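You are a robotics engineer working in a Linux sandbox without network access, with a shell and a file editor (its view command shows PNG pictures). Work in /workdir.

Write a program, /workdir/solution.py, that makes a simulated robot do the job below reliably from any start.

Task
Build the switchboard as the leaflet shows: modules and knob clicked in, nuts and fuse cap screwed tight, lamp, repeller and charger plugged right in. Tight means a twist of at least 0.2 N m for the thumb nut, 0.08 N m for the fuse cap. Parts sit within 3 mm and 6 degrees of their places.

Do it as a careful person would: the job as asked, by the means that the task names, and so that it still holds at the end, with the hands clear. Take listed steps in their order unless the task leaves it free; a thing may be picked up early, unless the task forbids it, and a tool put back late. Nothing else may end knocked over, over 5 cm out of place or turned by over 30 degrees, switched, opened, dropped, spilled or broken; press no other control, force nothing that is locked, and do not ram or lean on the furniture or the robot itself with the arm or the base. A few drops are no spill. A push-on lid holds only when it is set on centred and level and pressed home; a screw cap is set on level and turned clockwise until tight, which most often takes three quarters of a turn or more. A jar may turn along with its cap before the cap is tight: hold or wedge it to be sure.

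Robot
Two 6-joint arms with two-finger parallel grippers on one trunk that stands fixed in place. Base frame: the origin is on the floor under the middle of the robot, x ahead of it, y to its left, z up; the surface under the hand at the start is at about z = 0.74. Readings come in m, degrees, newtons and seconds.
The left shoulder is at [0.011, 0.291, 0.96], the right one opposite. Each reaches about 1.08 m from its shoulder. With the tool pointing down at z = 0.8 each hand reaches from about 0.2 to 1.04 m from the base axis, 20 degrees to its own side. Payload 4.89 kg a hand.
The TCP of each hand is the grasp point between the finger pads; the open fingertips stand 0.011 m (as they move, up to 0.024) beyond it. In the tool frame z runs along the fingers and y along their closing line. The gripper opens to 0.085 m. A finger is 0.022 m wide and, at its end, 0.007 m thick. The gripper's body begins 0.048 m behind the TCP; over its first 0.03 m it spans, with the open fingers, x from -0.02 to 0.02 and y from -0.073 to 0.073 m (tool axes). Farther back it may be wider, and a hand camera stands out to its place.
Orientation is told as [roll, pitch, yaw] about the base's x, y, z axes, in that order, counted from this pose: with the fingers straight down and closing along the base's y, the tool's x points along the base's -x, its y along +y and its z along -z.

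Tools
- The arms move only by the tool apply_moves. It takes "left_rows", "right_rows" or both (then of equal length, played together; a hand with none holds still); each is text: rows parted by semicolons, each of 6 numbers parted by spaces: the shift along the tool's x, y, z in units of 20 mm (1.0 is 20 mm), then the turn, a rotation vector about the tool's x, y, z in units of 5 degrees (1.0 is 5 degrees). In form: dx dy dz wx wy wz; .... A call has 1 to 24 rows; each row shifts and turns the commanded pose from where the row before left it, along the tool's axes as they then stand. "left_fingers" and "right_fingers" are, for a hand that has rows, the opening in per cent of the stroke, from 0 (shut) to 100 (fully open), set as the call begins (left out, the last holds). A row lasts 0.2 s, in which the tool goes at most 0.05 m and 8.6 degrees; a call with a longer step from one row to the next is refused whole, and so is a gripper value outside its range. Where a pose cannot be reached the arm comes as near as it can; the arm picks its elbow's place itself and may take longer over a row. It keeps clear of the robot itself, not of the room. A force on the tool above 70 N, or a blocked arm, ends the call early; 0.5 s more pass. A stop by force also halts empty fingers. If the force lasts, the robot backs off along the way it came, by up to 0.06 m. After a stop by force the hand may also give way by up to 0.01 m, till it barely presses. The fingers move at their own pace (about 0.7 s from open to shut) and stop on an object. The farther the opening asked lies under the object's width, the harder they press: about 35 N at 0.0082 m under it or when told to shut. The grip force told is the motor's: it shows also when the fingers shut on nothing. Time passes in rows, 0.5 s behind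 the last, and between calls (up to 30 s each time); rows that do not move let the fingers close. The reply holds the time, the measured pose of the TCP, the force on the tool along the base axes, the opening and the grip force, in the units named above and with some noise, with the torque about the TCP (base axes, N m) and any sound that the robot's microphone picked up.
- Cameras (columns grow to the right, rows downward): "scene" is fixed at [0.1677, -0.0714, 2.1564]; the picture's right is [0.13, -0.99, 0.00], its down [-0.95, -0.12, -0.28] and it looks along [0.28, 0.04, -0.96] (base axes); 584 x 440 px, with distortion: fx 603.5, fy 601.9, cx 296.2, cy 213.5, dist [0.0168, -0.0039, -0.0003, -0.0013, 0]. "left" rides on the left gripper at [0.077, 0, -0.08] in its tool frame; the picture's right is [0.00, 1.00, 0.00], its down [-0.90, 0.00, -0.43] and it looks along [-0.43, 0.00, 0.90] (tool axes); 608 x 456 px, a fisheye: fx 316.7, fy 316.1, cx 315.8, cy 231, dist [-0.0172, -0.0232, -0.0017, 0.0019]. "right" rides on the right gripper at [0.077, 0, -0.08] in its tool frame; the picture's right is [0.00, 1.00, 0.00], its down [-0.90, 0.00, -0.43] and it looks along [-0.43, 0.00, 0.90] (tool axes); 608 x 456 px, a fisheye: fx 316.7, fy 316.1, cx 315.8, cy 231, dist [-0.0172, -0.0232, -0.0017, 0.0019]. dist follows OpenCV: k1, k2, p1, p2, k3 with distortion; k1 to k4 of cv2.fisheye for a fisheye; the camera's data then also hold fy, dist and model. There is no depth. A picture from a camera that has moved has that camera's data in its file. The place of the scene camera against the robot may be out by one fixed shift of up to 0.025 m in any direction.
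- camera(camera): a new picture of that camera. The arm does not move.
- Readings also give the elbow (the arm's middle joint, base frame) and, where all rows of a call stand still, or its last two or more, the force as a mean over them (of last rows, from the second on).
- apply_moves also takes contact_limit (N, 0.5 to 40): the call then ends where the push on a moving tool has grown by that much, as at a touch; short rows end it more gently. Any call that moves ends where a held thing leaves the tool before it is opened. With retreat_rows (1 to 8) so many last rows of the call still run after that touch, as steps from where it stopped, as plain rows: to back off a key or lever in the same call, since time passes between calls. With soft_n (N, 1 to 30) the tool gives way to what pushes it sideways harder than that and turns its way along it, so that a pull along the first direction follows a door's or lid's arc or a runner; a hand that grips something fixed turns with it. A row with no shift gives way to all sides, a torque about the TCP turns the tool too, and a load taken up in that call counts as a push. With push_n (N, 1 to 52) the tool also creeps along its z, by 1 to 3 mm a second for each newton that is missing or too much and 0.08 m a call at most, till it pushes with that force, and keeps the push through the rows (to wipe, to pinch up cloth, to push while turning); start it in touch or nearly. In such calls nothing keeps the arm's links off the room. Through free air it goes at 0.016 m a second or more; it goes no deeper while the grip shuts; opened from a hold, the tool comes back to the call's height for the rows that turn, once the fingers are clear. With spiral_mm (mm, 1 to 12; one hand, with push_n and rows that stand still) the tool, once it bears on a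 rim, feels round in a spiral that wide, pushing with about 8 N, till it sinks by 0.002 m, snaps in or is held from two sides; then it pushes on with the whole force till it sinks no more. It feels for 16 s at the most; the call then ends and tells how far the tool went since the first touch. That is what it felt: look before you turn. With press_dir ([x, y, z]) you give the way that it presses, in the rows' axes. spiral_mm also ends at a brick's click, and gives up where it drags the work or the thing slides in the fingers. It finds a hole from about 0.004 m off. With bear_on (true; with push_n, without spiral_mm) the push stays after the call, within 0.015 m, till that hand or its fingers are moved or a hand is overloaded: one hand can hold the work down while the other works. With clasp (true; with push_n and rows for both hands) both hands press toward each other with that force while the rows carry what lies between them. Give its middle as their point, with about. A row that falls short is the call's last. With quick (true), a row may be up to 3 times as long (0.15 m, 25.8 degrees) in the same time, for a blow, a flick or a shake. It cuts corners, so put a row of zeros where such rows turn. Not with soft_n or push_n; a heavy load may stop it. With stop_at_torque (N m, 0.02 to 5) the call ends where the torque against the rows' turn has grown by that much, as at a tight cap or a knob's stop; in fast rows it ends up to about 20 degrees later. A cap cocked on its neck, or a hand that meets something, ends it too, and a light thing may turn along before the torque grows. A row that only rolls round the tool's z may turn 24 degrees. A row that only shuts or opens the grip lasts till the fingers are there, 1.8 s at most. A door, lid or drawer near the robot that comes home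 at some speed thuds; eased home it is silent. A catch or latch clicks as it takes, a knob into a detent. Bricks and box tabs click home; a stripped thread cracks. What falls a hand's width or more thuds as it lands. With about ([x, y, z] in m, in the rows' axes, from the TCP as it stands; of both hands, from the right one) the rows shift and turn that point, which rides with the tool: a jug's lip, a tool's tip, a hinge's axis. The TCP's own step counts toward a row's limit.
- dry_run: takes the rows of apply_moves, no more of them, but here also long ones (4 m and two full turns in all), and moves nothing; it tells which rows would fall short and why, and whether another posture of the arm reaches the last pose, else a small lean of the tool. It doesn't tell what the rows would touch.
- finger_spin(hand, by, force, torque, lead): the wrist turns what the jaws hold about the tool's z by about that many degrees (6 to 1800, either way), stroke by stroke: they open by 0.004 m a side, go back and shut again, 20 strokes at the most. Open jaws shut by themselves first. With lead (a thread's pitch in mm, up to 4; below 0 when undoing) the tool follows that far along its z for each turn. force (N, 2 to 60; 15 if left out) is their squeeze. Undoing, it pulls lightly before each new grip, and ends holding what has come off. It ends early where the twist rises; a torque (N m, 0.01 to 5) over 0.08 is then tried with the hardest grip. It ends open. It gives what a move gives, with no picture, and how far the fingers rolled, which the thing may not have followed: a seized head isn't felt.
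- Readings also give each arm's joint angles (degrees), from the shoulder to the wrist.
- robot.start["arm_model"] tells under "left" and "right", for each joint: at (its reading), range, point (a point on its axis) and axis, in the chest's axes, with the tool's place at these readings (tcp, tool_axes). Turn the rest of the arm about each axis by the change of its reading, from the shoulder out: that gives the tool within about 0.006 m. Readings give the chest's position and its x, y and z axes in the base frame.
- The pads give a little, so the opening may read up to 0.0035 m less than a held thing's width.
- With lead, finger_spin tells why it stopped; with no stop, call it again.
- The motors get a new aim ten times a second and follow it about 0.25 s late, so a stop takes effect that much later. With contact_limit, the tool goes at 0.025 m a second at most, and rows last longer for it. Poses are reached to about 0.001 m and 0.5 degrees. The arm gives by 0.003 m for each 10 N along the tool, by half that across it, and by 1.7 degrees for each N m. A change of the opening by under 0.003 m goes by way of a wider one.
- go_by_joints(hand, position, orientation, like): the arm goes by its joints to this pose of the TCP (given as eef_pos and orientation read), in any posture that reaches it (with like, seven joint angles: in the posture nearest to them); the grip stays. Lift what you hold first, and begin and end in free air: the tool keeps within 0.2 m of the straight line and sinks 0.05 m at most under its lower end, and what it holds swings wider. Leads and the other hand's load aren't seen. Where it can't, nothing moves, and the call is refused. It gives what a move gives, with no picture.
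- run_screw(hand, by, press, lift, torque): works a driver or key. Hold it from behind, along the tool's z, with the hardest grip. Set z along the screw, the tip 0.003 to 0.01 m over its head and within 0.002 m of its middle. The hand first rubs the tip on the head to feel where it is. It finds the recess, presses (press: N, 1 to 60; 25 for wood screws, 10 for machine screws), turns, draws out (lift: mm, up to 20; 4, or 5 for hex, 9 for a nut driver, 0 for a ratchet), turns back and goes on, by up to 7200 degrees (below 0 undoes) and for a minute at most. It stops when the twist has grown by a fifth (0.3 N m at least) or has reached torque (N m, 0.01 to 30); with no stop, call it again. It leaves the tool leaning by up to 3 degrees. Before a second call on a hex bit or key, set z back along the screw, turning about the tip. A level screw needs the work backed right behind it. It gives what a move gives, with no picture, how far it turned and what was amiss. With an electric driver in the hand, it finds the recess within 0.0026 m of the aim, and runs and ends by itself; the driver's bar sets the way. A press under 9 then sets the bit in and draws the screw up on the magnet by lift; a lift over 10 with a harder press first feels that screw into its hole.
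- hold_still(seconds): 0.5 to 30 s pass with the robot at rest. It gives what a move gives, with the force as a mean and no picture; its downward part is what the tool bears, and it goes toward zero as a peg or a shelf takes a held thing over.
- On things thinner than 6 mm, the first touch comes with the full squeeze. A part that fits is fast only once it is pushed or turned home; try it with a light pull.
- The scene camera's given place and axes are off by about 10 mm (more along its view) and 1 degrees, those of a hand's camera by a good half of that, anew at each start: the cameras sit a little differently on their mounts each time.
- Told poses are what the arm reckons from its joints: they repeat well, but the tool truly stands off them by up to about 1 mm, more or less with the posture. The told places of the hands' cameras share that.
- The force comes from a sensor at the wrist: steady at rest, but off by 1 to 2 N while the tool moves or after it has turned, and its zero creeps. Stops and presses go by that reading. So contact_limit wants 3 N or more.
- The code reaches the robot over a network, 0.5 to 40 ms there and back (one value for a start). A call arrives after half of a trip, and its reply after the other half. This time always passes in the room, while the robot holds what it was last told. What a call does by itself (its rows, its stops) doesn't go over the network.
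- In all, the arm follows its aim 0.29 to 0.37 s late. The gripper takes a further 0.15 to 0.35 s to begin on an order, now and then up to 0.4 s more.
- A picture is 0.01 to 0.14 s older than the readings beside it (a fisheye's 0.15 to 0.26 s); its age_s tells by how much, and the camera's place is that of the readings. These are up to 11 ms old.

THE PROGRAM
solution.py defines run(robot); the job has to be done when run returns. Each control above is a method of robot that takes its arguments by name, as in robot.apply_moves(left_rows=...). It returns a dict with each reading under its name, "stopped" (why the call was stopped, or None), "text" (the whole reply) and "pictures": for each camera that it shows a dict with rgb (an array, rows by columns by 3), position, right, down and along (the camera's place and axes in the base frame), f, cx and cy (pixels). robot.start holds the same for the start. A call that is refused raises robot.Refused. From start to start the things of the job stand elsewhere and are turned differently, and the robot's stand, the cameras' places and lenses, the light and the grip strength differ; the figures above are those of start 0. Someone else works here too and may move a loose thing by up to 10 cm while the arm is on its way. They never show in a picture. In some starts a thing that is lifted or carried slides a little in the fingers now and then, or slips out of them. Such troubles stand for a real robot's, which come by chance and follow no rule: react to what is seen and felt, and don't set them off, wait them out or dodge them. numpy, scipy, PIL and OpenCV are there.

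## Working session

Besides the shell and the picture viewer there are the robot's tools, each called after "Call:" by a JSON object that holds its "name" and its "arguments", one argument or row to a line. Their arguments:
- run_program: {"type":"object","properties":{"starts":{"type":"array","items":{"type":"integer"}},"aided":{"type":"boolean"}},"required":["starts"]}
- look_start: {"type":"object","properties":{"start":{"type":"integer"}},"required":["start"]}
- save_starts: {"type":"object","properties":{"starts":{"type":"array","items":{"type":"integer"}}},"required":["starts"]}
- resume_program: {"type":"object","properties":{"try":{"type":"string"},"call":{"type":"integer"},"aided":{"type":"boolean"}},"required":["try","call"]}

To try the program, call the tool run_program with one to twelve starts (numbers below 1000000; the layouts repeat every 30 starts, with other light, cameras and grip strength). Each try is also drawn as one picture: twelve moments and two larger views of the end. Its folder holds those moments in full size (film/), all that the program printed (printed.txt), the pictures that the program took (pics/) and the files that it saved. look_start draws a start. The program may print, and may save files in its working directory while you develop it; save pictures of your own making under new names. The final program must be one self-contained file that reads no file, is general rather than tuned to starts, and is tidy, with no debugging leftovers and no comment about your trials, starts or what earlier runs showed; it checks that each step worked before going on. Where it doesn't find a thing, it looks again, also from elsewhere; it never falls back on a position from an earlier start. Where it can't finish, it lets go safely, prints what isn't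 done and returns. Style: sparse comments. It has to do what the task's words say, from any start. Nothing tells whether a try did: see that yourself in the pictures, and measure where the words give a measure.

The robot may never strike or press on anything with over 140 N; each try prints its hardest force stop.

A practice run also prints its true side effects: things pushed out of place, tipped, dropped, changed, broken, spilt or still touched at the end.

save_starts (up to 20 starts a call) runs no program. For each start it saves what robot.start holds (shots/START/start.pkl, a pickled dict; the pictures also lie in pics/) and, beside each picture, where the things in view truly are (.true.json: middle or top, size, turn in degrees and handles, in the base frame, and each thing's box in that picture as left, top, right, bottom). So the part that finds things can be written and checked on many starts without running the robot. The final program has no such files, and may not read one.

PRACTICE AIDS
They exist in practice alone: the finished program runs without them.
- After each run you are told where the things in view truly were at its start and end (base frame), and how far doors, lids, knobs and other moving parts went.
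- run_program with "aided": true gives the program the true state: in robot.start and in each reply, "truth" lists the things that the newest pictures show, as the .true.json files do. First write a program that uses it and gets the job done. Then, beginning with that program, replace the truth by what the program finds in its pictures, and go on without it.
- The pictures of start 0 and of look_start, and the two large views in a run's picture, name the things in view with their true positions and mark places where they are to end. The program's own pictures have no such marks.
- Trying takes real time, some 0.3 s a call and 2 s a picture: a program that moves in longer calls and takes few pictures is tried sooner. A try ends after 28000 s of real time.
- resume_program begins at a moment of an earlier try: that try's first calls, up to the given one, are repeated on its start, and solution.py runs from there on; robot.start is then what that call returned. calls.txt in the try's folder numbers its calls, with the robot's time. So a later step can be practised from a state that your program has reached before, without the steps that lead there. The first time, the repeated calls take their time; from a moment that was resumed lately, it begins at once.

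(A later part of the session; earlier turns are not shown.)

View /workdir/view/a.png

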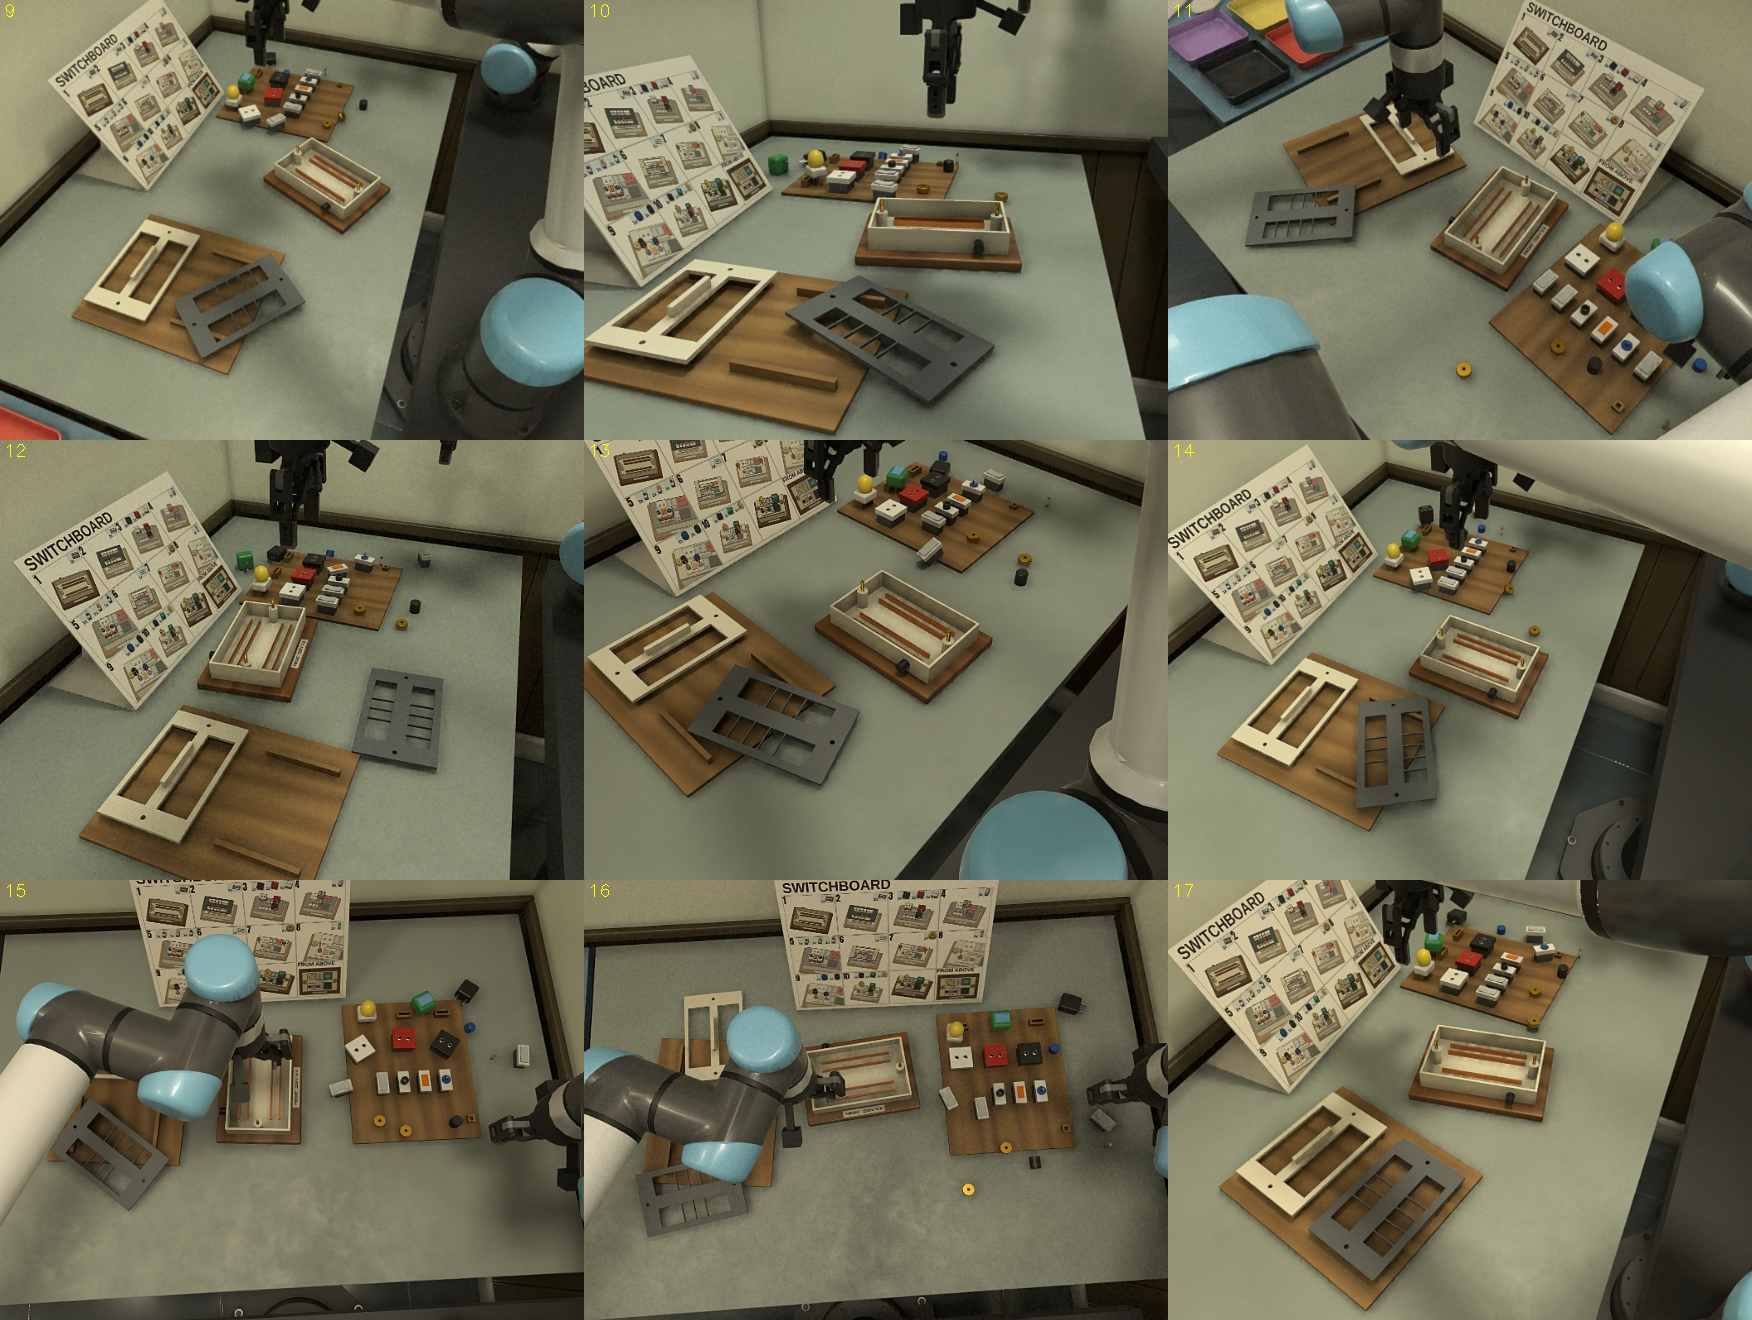

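View /workdir/view/b.png

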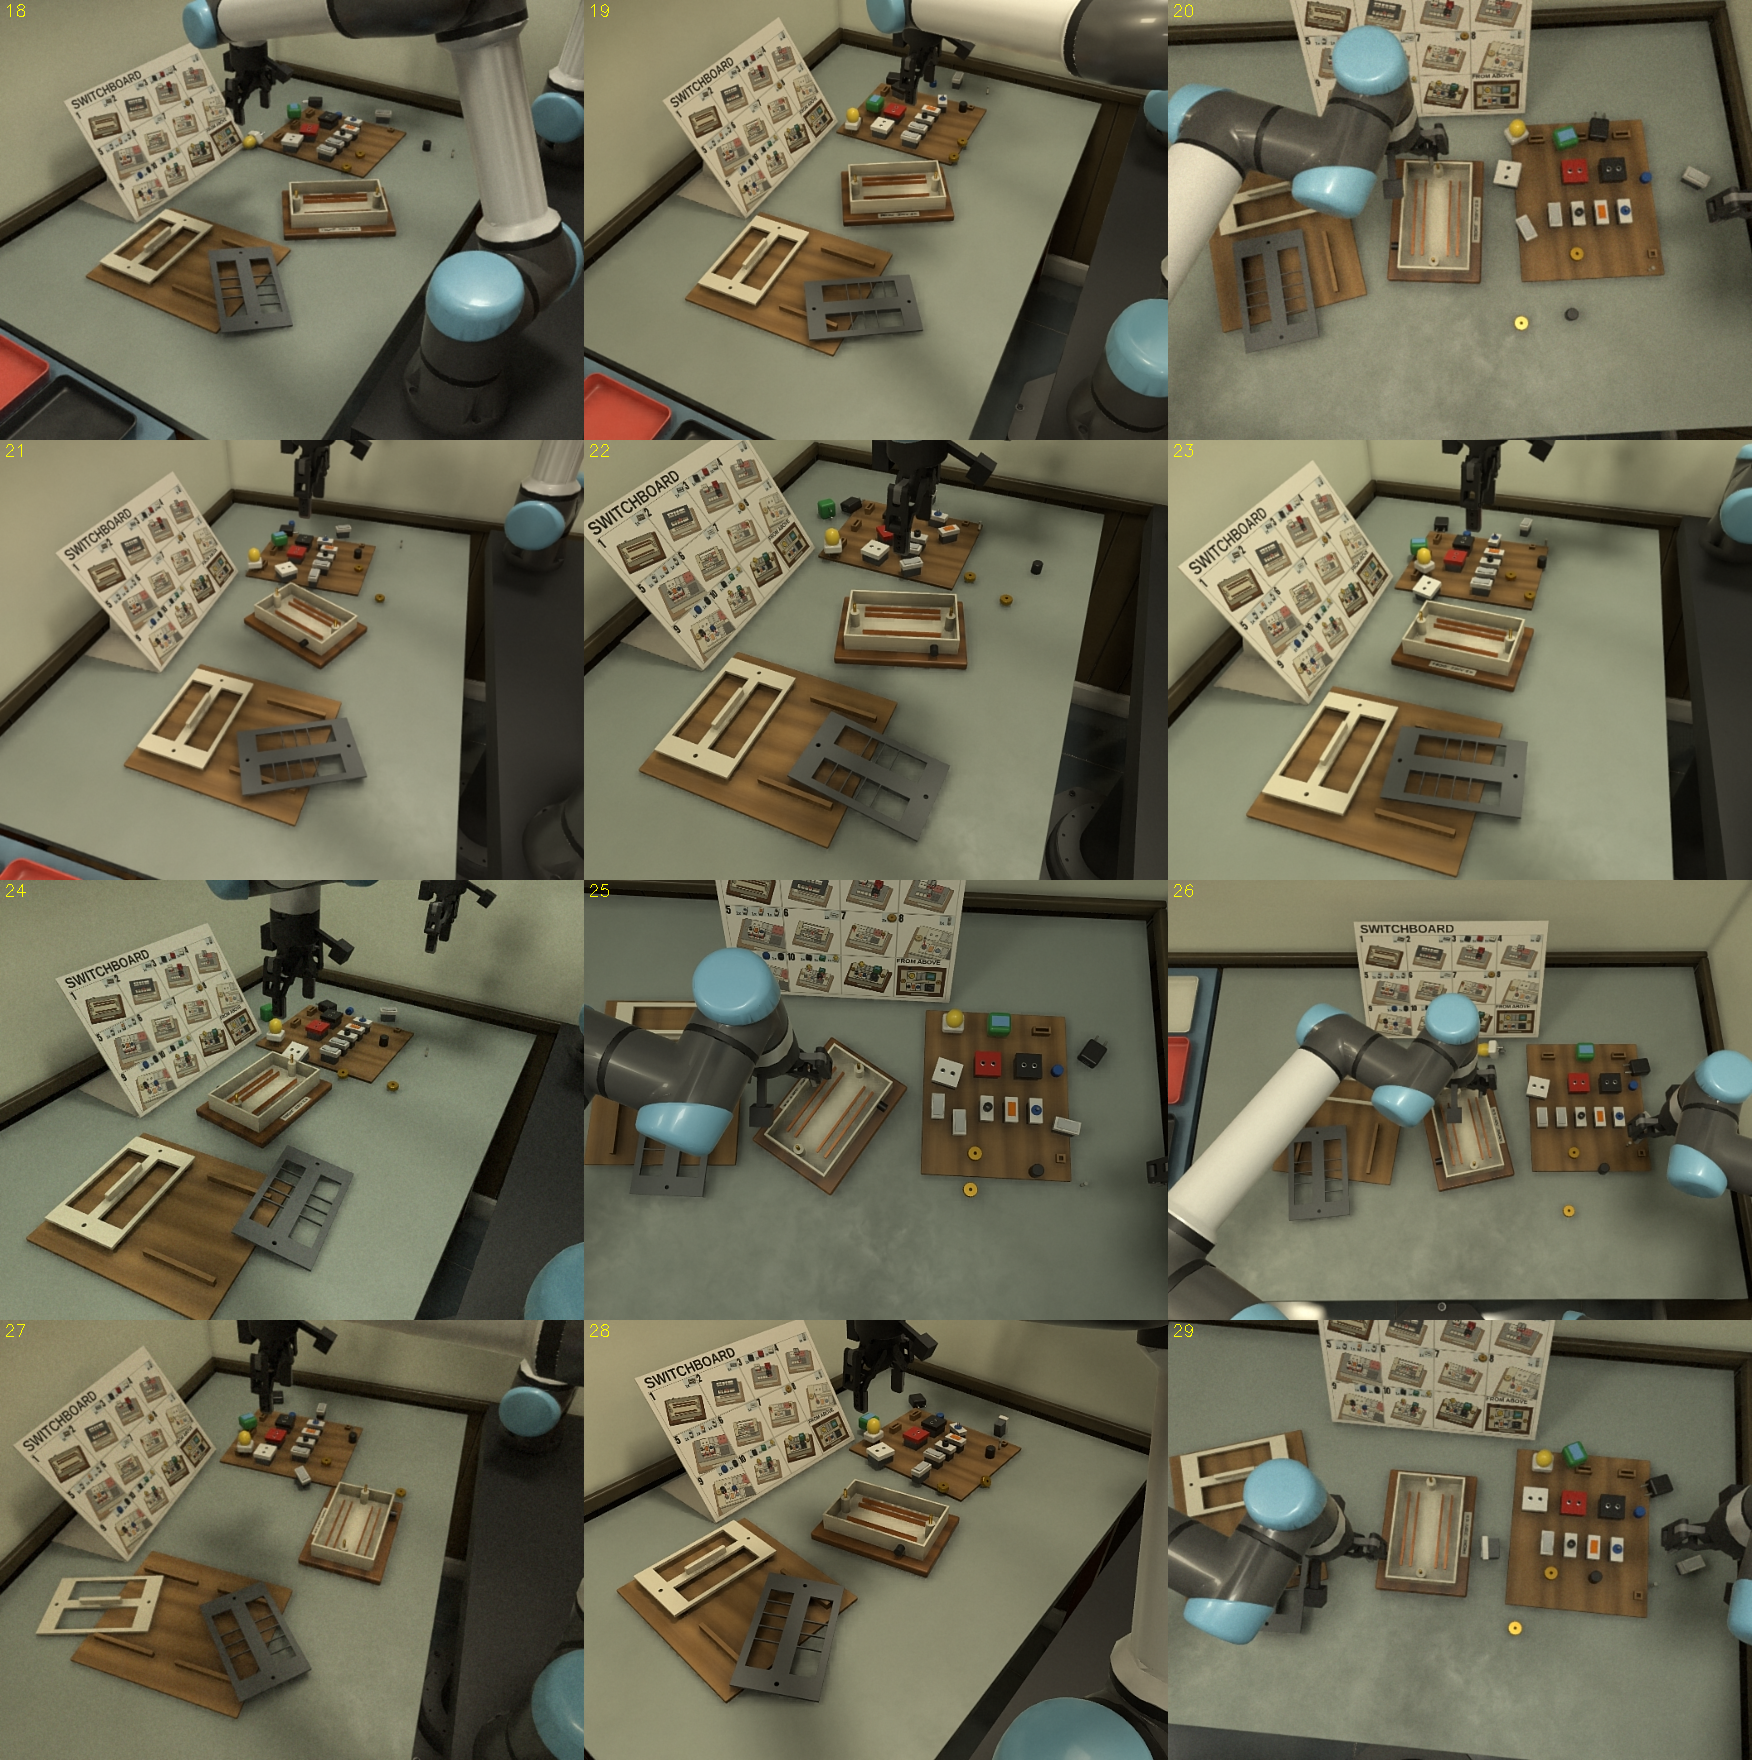

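```bash
cd /workdir; cat > dev/base0.py <<'E'
import numpy as np, cv2, pickle, time
from scipy.spatial.transform import Rotation as Rot
R0=np.diag([-1.,1,-1])
def rpy(r,p,y): return Rot.from_euler('xyz',[r,p,y],degrees=True).as_matrix()@R0
class Arm:
    def __init__(s,robot,name):
        s.r=robot;s.n=name;s.take(robot.start);s.cp,s.cR=s.p.copy(),s.R.copy()
    def take(s,o):
        s.o=o;s.p=np.array(o[s.n+'_eef_pos']);s.R=rpy(*o[s.n+'_orientation'])
    def rows(s,p,R,step=0.04,ang=8):
        rv=Rot.from_matrix(s.cR.T@R).as_rotvec()
        n=int(max(1,np.ceil(np.linalg.norm(p-s.cp)/step),np.ceil(np.degrees(np.linalg.norm(rv))/ang)))
        out=[];Rc=s.cR.copy();d=(p-s.cp)/n
        for i in range(n):
            out.append(np.r_[Rc.T@d/0.02,np.degrees(rv/n)/5]);Rc=Rc@Rot.from_rotvec(rv/n).as_matrix()
        return out
    def go(s,p,R,f=None,step=0.04,ang=8,pad=0,**k):
        p=np.array(p,float);rows=s.rows(p,R,step,ang)+[np.zeros(6)]*pad
        for i in range(0,len(rows),24):
            a={s.n+'_rows':';'.join(' '.join('%.5f'%v for v in r) for r in rows[i:i+24])}
            if f is not None:a[s.n+'_fingers']=f
            o=s.r.apply_moves(**a,**k);s.take(o)
            if o['stopped']:
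                print('STOP',o['stopped']);s.cp,s.cR=s.p.copy(),s.R.copy();return o
        s.cp,s.cR=p,R
        return o
    def look(s,target,dist,along,yaw=0):
        pass
def cam_pose(target,dist,az,el):
    # tool pose so that the camera looks at target along azimuth az, elevation el below the horizon
    R=rpy(0,-(90-el-25.5),az)
    a=R@np.array([-0.43,0,0.903])
    c=np.array(target)-a*dist
    return c-R@np.array([0.077,0,-0.08]),R
E
cat dev/base0.py > solution.py; cat >> solution.py <<'E'
def run(robot):
    L=Arm(robot,'left');Rr=Arm(robot,'right')
    print([m for m in dir(robot) if not m.startswith('_')])
    pics=[]
    def snap(n):
        t=time.time();o=robot.camera(camera=n);print('cam',time.time()-t,o['clock']);pics.append(o)
    o=L.go([0.6,0.05,1.1],rpy(0,0,0));print(o['text']);print(o.keys(),list(o['pictures']))
    for tgt,d in [([0.93,0.03,0.87],0.33),([0.96,0.13,0.92],0.19),([0.96,-0.08,0.92],0.19),([0.88,-0.08,0.81],0.19),([0.88,0.13,0.81],0.19)]:
        p,R=cam_pose(tgt,d,0,42)
        t=time.time();o=L.go(p,R,contact_limit=None);print(time.time()-t,p,L.p,o['clock']);snap('left')
    print(pics[-1]['text'],pics[-1].keys())
    L.go([0.55,0.3,1.05],rpy(0,0,0))
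    snap('scene')
    pickle.dump(pics,open('pics.pkl','wb'))
E
python3 - <<'E'
import pickle,numpy as np
def ray(p,u,v):
    d=p['along']+p['right']*(u-p['cx'])/p['f']+p['down']*(v-p['cy'])/p['fy'];return d
p=pickle.load(open('shots/0/start.pkl','rb'))['pictures']['scene']
for u,v,z in [(376,131,.74),(209,112,.74),(391,19,.98),(391,19,1.02),(204,-2,1.0)]:
    d=ray(p,u,v);print(p['position']+d*(z-p['position'][2])/d[2])
E
```

```text
[ 0.82529345 -0.19245172  0.74      ]
[0.8238334  0.23877432 0.74      ]
[ 0.99117519 -0.1807505   0.98      ]
[ 0.96317535 -0.17703236  1.02      ]
[0.97822043 0.2397615  1.        ]
```

```bash
cd /workdir; python3 - <<'E'
s=open('solution.py').read()
s=s.replace("[([0.93,0.03,0.87],0.33),([0.96,0.13,0.92],0.19),([0.96,-0.08,0.92],0.19),([0.88,-0.08,0.81],0.19),([0.88,0.13,0.81],0.19)]","[([0.95,0.03,0.93],0.33),([0.97,0.13,0.96],0.19),([0.97,-0.08,0.96],0.19),([0.885,-0.08,0.83],0.19),([0.885,0.13,0.83],0.19)]").replace(",contact_limit=None","")
open('solution.py','w').write(s)
E
```

```text
(no output)
```

Call:
{"name": "run_program", "arguments": {
  "starts": [0],
  "aided": true
}}

```text
start 0: the program crashed; ended at 3 s after 3 calls; force stops 0; side effects: none; picture: runs/003_start0/film.png
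truly, at the start (base frame, m): surface box middle [0.463, 0.035, 0.777], turned 125.0 degrees; module grid middle [0.498, 0.312, 0.756], turned 24.0 degrees; cover plate middle [0.703, 0.383, 0.772], turned -80.0 degrees; cartridge fuse middle [0.574, -0.447, 0.752], turned -96.0 degrees; socket module middle [0.688, -0.17, 0.764], turned -90.0 degrees; switch module middle [0.603, -0.155, 0.766], turned -90.0 degrees; switch module middle [0.603, -0.199, 0.766], turned -90.0 degrees; socket module middle [0.688, -0.245, 0.764], turned -90.0 degrees; fuse module middle [0.603, -0.243, 0.77], turned -90.0 degrees; pilot module middle [0.603, -0.287, 0.765], turned -90.0 degrees; dimmer module middle [0.603, -0.331, 0.771], turned -90.0 degrees; switch module middle [0.637, -0.455, 0.758], turned -14.0 degrees; socket module middle [0.688, -0.32, 0.764], turned -90.0 degrees; thumb nut middle [0.523, -0.165, 0.755], turned -90.0 degrees; thumb nut middle [0.457, -0.199, 0.747], turned -157.0 degrees; fuse cap middle [0.511, -0.342, 0.76], turned 31.0 degrees
truly, at the end (base frame, m): surface box middle [0.463, 0.035, 0.777], turned 125.0 degrees; module grid middle [0.498, 0.312, 0.756], turned 24.0 degrees; cover plate middle [0.703, 0.383, 0.772], turned -80.0 degrees; socket module middle [0.688, -0.17, 0.764], turned -90.0 degrees; switch module middle [0.603, -0.155, 0.766], turned -90.0 degrees; switch module middle [0.603, -0.199, 0.766], turned -90.0 degrees; socket module middle [0.688, -0.245, 0.764], turned -90.0 degrees; fuse module middle [0.603, -0.243, 0.77], turned -90.0 degrees; pilot module middle [0.603, -0.287, 0.765], turned -90.0 degrees; dimmer module middle [0.603, -0.331, 0.771], turned -90.0 degrees; switch module middle [0.637, -0.455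, 0.758], turned -14.0 degrees; socket module middle [0.688, -0.32, 0.764], turned -90.0 degrees; thumb nut middle [0.523, -0.165, 0.755], turned -90.0 degrees; thumb nut middle [0.457, -0.199, 0.747], turned -157.0 degrees; fuse cap middle [0.511, -0.342, 0.76], turned 31.0 degrees; dimmer knob middle [0.713, -0.387, 0.756], turned 147.0 degrees
['Refused', 'start']
clock: 1.3
left_eef_pos: [0.6005, 0.0496, 1.1]
left_orientation: [0.0, -0.2, -0.1]
left_force: [-0.1, 0.2, -0.4]
left_torque: [-0.03, -0.01, -0.02]
left_grip_width: 0.0853
left_finger_force: 0.1
left_joint angles: [22.6, 20.5, 0.0, 71.9, 92.5, 90.0, 22.5]
left_elbow: [0.194, 0.3561, 1.3581]
right_eef_pos: [0.4695, -0.386, 1.0812]
right_orientation: [-0.2, 0.0, 0.1]
right_force: [0.3, -0.6, -0.2]
right_torque: [0.08, 0.04, -0.01]
right_grip_width: 0.0853
right_finger_force: 0.1
right_joint angles: [-14.2, -13.7, 0.0, 111.0, 97.4, 90.2, -14.2]
right_elbow: [-0.0361, -0.389, 1.373]
left joints allow a turn about the tool's z of: [190.0, -150.0]
chest position: [0.0002, -0.0003, 0.9598]
chest axes: [[1.0, 0.0, -0.0002], [0.0, 1.0, 0.0001], [0.0002, -0.0001, 1.0]]
dict_keys(['stopped', 'text', 'clock', 'left_eef_pos', 'left_orientation', 'left_force', 'left_torque', 'left_grip_width', 'left_finger_force', 'left_joint angles', 'left_elbow', 'right_eef_pos', 'right_orientation', 'right_force', 'right_torque', 'right_grip_width', 'right_finger_force', 'right_joint angles', 'right_elbow', "left joints allow a turn about the tool's z of", 'chest position', 'chest axes', 'truth', 'pictures']) []
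0.7090756893157959 [0.80661906 0.03       1.10656034] [0.8064 0.0301 1.1072] 3.1
Traceback (most recent call last):
  File "solution.py", line 44, in run
    t=time.time();o=L.go(p,R);print(time.time()-t,p,L.p,o['clock']);snap('left')
                                                                    ~~~~^^^^^^^^
  File "solution.py", line 40, in snap
    t=time.time();o=robot.camera(camera=n);print('cam',time.time()-t,o['clock']);pics.append(o)
                                                                     ~^^^^^^^^^
KeyError: 'clock'
```

```bash
cd /workdir; sed -i "s/print('cam',time.time()-t,o\['clock'\])/print('cam',time.time()-t)/" solution.py
```

```text
(no output)
```

Call:
{"name": "run_program", "arguments": {
  "starts": [0],
  "aided": true
}}

```text
start 0: the program ran to its end; ended at 14 s after 13 calls; force stops 0; side effects: none; picture: runs/004_start0/film.png
truly, at the start (base frame, m): surface box middle [0.463, 0.035, 0.777], turned 125.0 degrees; module grid middle [0.498, 0.312, 0.756], turned 24.0 degrees; cover plate middle [0.703, 0.383, 0.772], turned -80.0 degrees; cartridge fuse middle [0.574, -0.447, 0.752], turned -96.0 degrees; socket module middle [0.688, -0.17, 0.764], turned -90.0 degrees; switch module middle [0.603, -0.155, 0.766], turned -90.0 degrees; switch module middle [0.603, -0.199, 0.766], turned -90.0 degrees; socket module middle [0.688, -0.245, 0.764], turned -90.0 degrees; fuse module middle [0.603, -0.243, 0.77], turned -90.0 degrees; pilot module middle [0.603, -0.287, 0.765], turned -90.0 degrees; dimmer module middle [0.603, -0.331, 0.771], turned -90.0 degrees; switch module middle [0.637, -0.455, 0.758], turned -14.0 degrees; socket module middle [0.688, -0.32, 0.764], turned -90.0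 degrees; thumb nut middle [0.523, -0.165, 0.755], turned -90.0 degrees; thumb nut middle [0.457, -0.199, 0.747], turned -157.0 degrees; fuse cap middle [0.511, -0.342, 0.76], turned 31.0 degrees
truly, at the end (base frame, m): surface box middle [0.463, 0.035, 0.777], turned 125.0 degrees; module grid middle [0.498, 0.312, 0.756], turned 24.0 degrees; cover plate middle [0.703, 0.383, 0.772], turned -80.0 degrees; socket module middle [0.688, -0.17, 0.764], turned -90.0 degrees; switch module middle [0.603, -0.155, 0.766], turned -90.0 degrees; switch module middle [0.603, -0.199, 0.766], turned -90.0 degrees; socket module middle [0.688, -0.245, 0.764], turned -90.0 degrees; fuse module middle [0.603, -0.243, 0.77], turned -90.0 degrees; pilot module middle [0.603, -0.287, 0.765], turned -90.0 degrees; dimmer module middle [0.603, -0.331, 0.771], turned -90.0 degrees; switch module middle [0.637, -0.455, 0.758], turned -14.0 degrees; socket module middle [0.688, -0.32, 0.764], turned -90.0 degrees; thumb nut middle [0.523, -0.165, 0.755], turned -90.0 degrees; thumb nut middle [0.457, -0.199, 0.747], turned -157.0 degrees; fuse cap middle [0.511, -0.342, 0.76], turned 31.0 degrees; dimmer knob middle [0.713, -0.387, 0.756], turned 147.0 degrees
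['Refused', 'start']
clock: 1.3
left_eef_pos: [0.6006, 0.0496, 1.1001]
left_orientation: [0.0, -0.2, -0.1]
left_force: [0.2, 0.2, -0.7]
left_torque: [-0.03, 0.02, 0.0]
left_grip_width: 0.0853
left_finger_force: 0.1
left_joint angles: [22.6, 20.5, 0.0, 71.9, 92.5, 90.0, 22.5]
left_elbow: [0.194, 0.3561, 1.3581]
right_eef_pos: [0.4695, -0.386, 1.0812]
right_orientation: [-0.2, 0.0, 0.1]
right_force: [0.0, -0.1, -0.1]
right_torque: [0.02, -0.01, 0.0]
right_grip_width: 0.0853
right_finger_force: 0.1
right_joint angles: [-14.2, -13.7, 0.0, 111.0, 97.4, 90.2, -14.2]
right_elbow: [-0.0361, -0.389, 1.373]
left joints allow a turn about the tool's z of: [190.0, -150.0]
chest position: [0.0002, -0.0002, 0.9598]
chest axes: [[1.0, 0.0, -0.0002], [0.0, 1.0, 0.0001], [0.0002, -0.0001, 1.0]]
dict_keys(['stopped', 'text', 'clock', 'left_eef_pos', 'left_orientation', 'left_force', 'left_torque', 'left_grip_width', 'left_finger_force', 'left_joint angles', 'left_elbow', 'right_eef_pos', 'right_orientation', 'right_force', 'right_torque', 'right_grip_width', 'right_finger_force', 'right_joint angles', 'right_elbow', "left joints allow a turn about the tool's z of", 'chest position', 'chest axes', 'truth', 'pictures']) []
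0.8614015579223633 [0.80661906 0.03       1.10656034] [0.8065 0.0302 1.1068] 3.1
cam 0.9568042755126953
0.9053061008453369 [0.93061544 0.13       1.04280104] [0.9305 0.13   1.0425] 4.8
cam 0.9097437858581543
0.999384880065918 [ 0.93061544 -0.08        1.04280104] [0.9288 0.0138 1.0416] 7.1
cam 0.9172365665435791
1.2523961067199707 [ 0.84561544 -0.08        0.91280104] [0.8449 0.0134 0.9117] 9.6
cam 0.7798194885253906
0.9656364917755127 [0.84561544 0.13       0.91280104] [0.8449 0.2238 0.911 ] 11.5
cam 0.7976326942443848
taken dict_keys(['stopped', 'text', 'taken', 'truth', 'pictures'])
cam 0.7663674354553223
```

```bash
cd /workdir; ls runs/004_start0 runs/004_start0/pics; cat runs/004_start0/calls.txt | cut -c1-300; python3 -c "
import cv2,glob
for k,f in enumerate(sorted(glob.glob('runs/004_start0/pics/*left.png'))):
    i=cv2.imread(f)[::-1,::-1];cv2.imwrite(f'view/l{k}.png',cv2.resize(i,None,fx=3,fy=3,interpolation=cv2.INTER_CUBIC));print(f)
"
```

```text
runs/004_start0:
calls.txt
film
film.png
pics
pics.pkl
printed.txt
solution.py

runs/004_start0/pics:
000_left.json
000_left.png
000_right.json
000_right.png
000_scene.json
000_scene.png
003_left.json
003_left.png
005_left.json
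005_left.png
008_left.json
008_left.png
010_left.json
010_left.png
012_left.json
012_left.png
015_scene.json
015_scene.png
1 1.3 s apply_moves
2 3.1 s apply_moves
3 3.1 s camera
4 4.8 s apply_moves
5 4.8 s camera
6 7.1 s apply_moves
7 7.2 s camera
8 9.6 s apply_moves
9 9.7 s camera
10 11.5 s apply_moves
11 11.6 s camera
12 14.2 s apply_moves
13 14.2 s camera
runs/004_start0/pics/000_left.png
runs/004_start0/pics/003_left.png
runs/004_start0/pics/005_left.png
runs/004_start0/pics/008_left.png
runs/004_start0/pics/010_left.png
runs/004_start0/pics/012_left.png
```

View /workdir/view/l3.png

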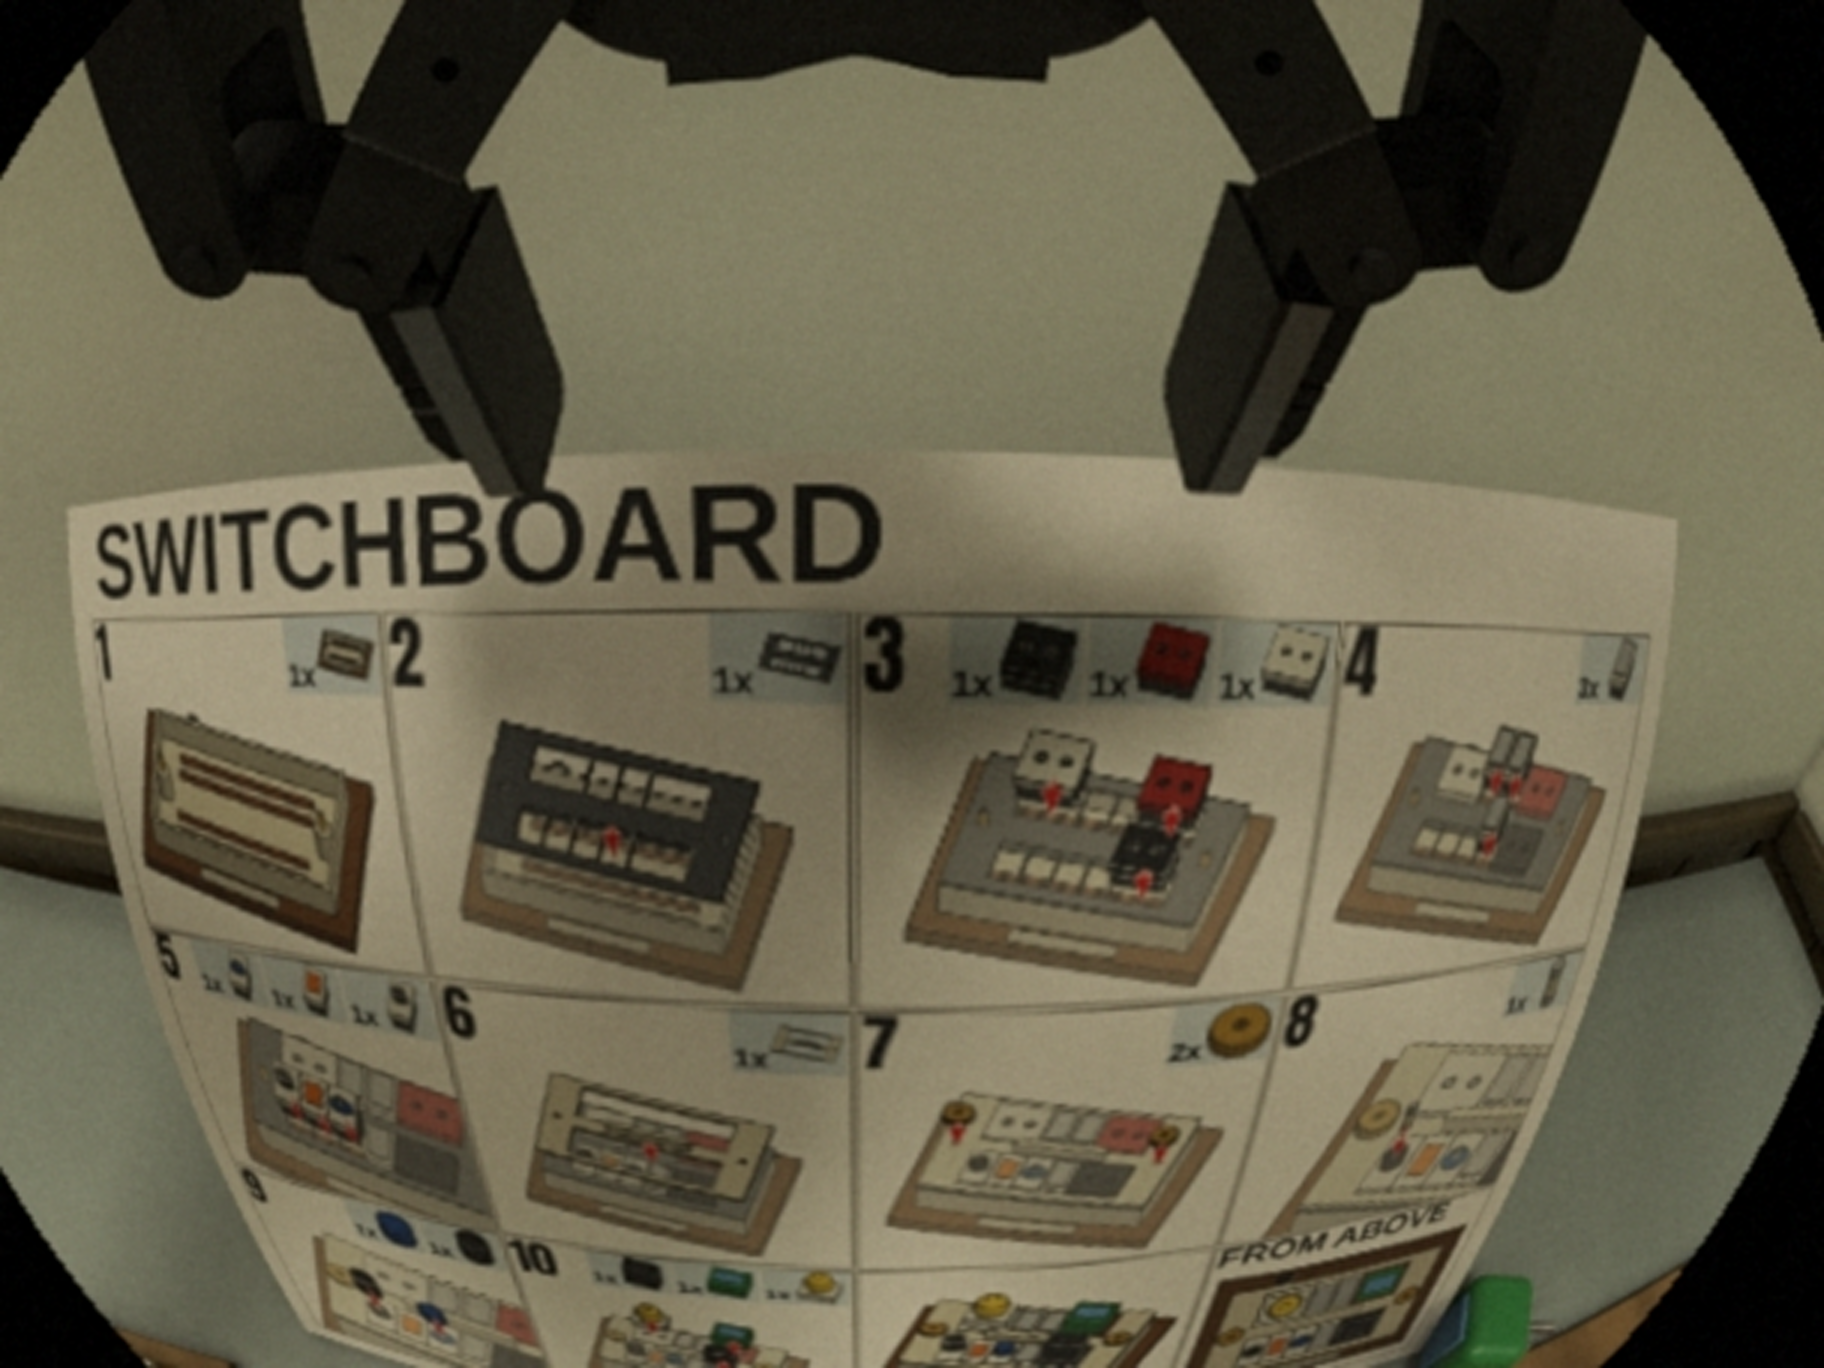

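View /workdir/view/l4.png

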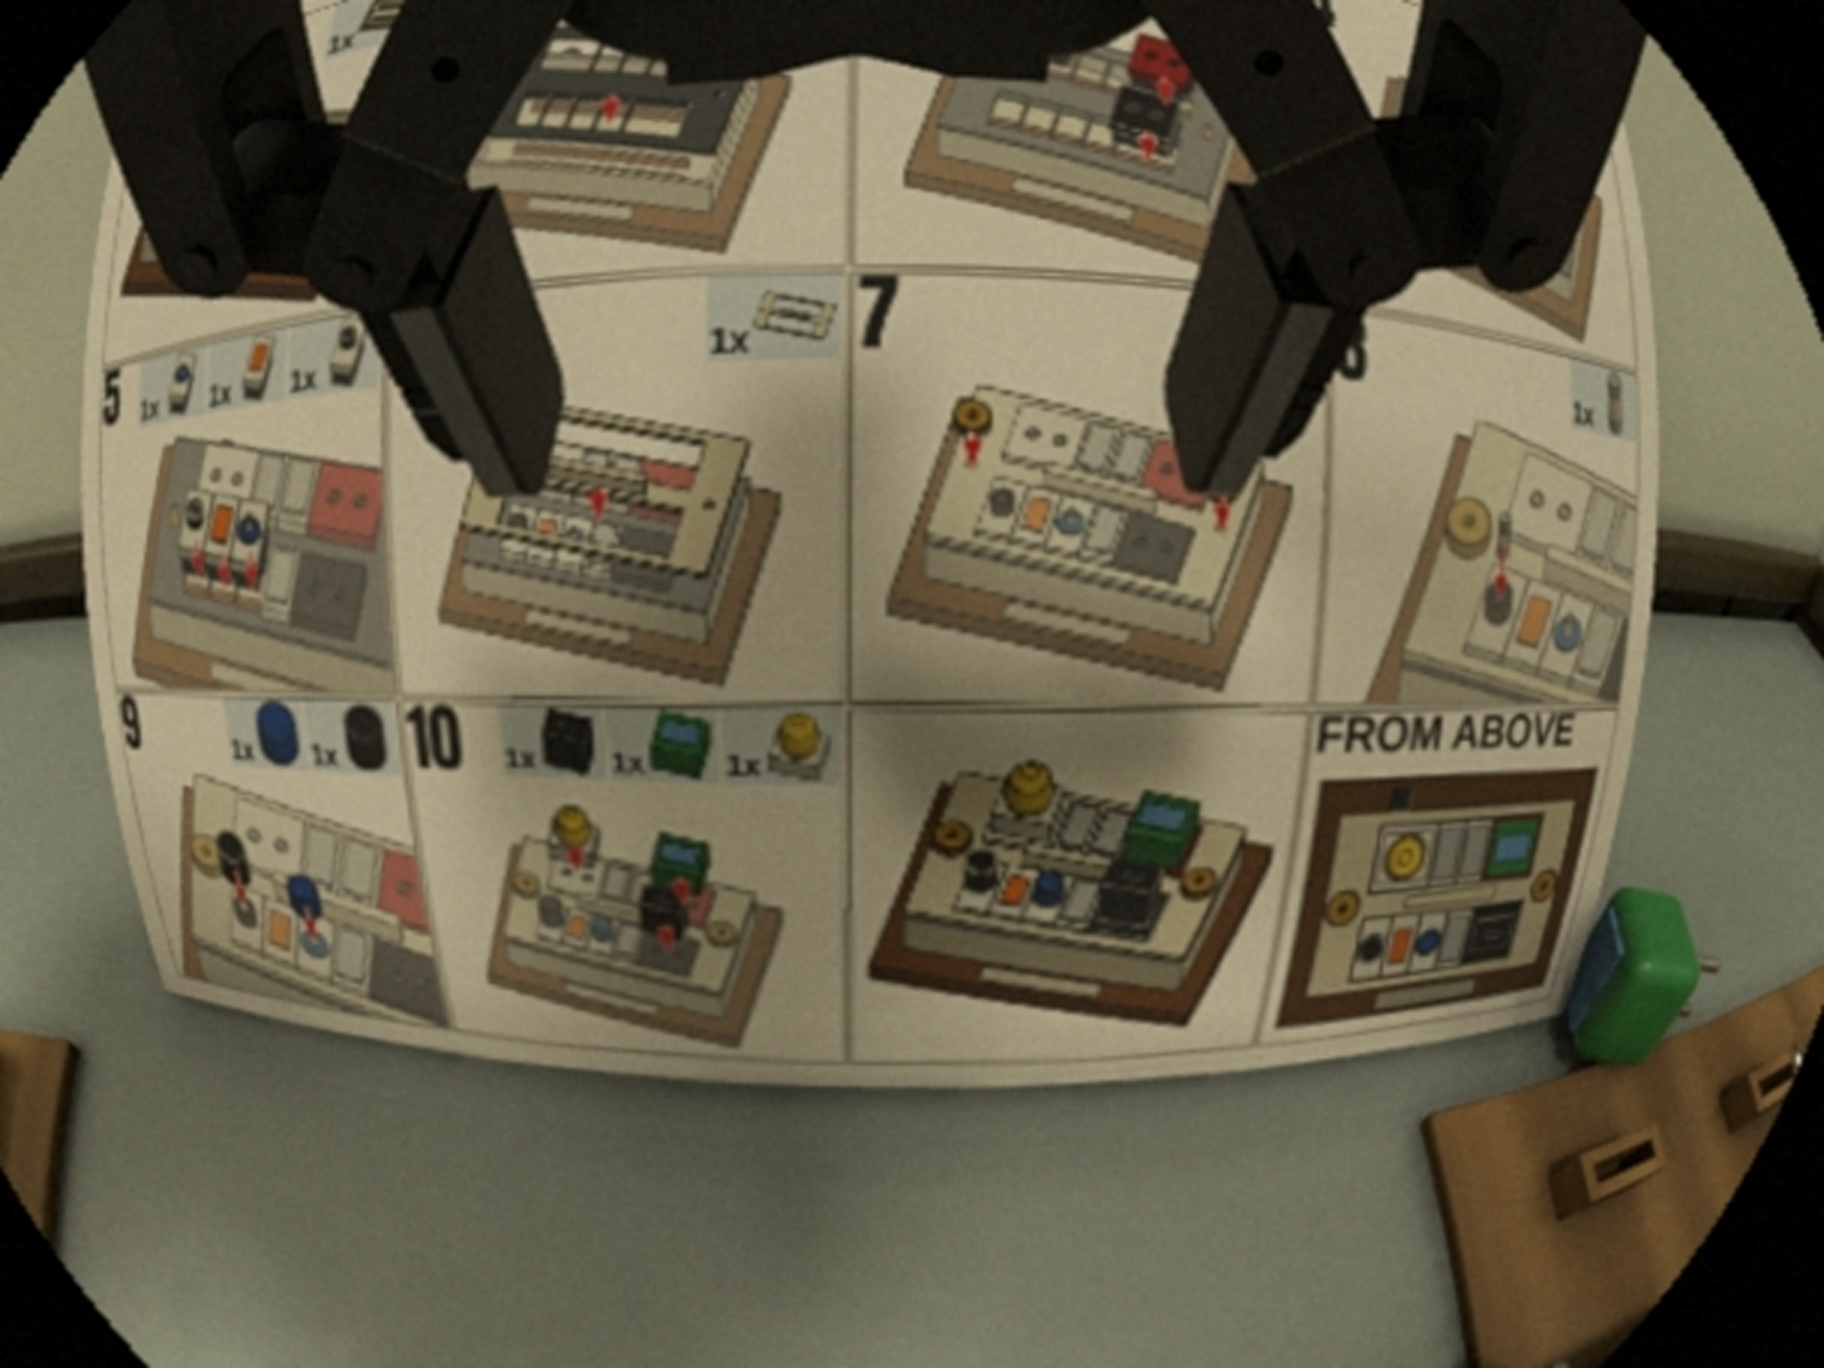

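```bash
cd /workdir
cat dev/base0.py > solution.py; cat >> solution.py <<'E'
def run(robot):
    L=Arm(robot,'left');Rr=Arm(robot,'right')
    pics=[]
    def snap(A,tag):
        o=robot.camera(camera=A.n);d=o['pictures'][A.n];d['tag']=tag;d['arm']=A.n;d['read']={k:v for k,v in A.o.items() if k not in('pictures','truth')};d['truth']=o.get('truth');pics.append(d)
    def view(A,tgt,d,az,el,tag,f=None):
        p,R=cam_pose(tgt,d,az,el)
        if p[2]<0.835: print('low',tag,p); p[2]=0.835
        A.go(p,R,pad=2,f=f)
        if np.linalg.norm(A.p-p)>0.003: print('short',tag,p,A.p,A.o['text'][-200:]);A.cp,A.cR=A.p.copy(),A.R.copy()
        snap(A,tag)
    for az,el in [(0,90),(60,70),(120,60),(-60,60),(-120,70)]:
        view(L,[0.463,0.035,0.78],0.2,az,el,'box')
    view(L,[0.463,0.035,0.78],0.22,-55,30,'box')
    view(L,[0.463,0.035,0.78],0.22,35,30,'box')
    for az,el in [(24,90),(114,65),(24,55),(-66,55),(-66,90)]:
        view(L,[0.498,0.312,0.76],0.19,az,el,'grid')
    for az,el in [(-80,90),(-80,55),(10,50),(10,90),(100,60)]:
        view(L,[0.703,0.383,0.77],0.19,az,el,'cover')
    L.go([0.45,0.35,1.0],rpy(0,0,0))
    for f in [100,75,50,25,0]:
        Rr.go([0.38,-0.3,0.95],rpy(0,0,90),f=f,pad=6);snap(Rr,'f%d'%f);print(f,Rr.o['right_grip_width'],Rr.p,Rr.o['right_orientation'])
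    Rr.go([0.38,-0.3,0.95],rpy(0,0,90),f=100,pad=3)
    for dx in [0.0002,0.0004,0.0006,0.0008,0.001,0.0008,0.0006,0.0004,0.0002,0]:
        Rr.go([0.38+dx,-0.3,0.95],rpy(0,0,90));print(dx,Rr.p,Rr.o['right_orientation'])
    for tgt,tag in [([0.6,-0.2,0.78],'m1'),([0.6,-0.3,0.78],'m2'),([0.72,-0.33,0.77],'s2'),([0.72,-0.14,0.77],'s1'),([0.58,-0.43,0.76],'fuse'),([0.5,-0.3,0.76],'cap')]:
        for az,el in [(90,60),(0,90),(0,50),(-90,60)]:
            view(Rr,tgt,0.17 if el==90 else 0.15,az,el,tag)
    Rr.go([0.45,-0.35,1.0],rpy(0,0,0))
    pickle.dump(pics,open('pics.pkl','wb'))
E
```

```text
(no output)
```

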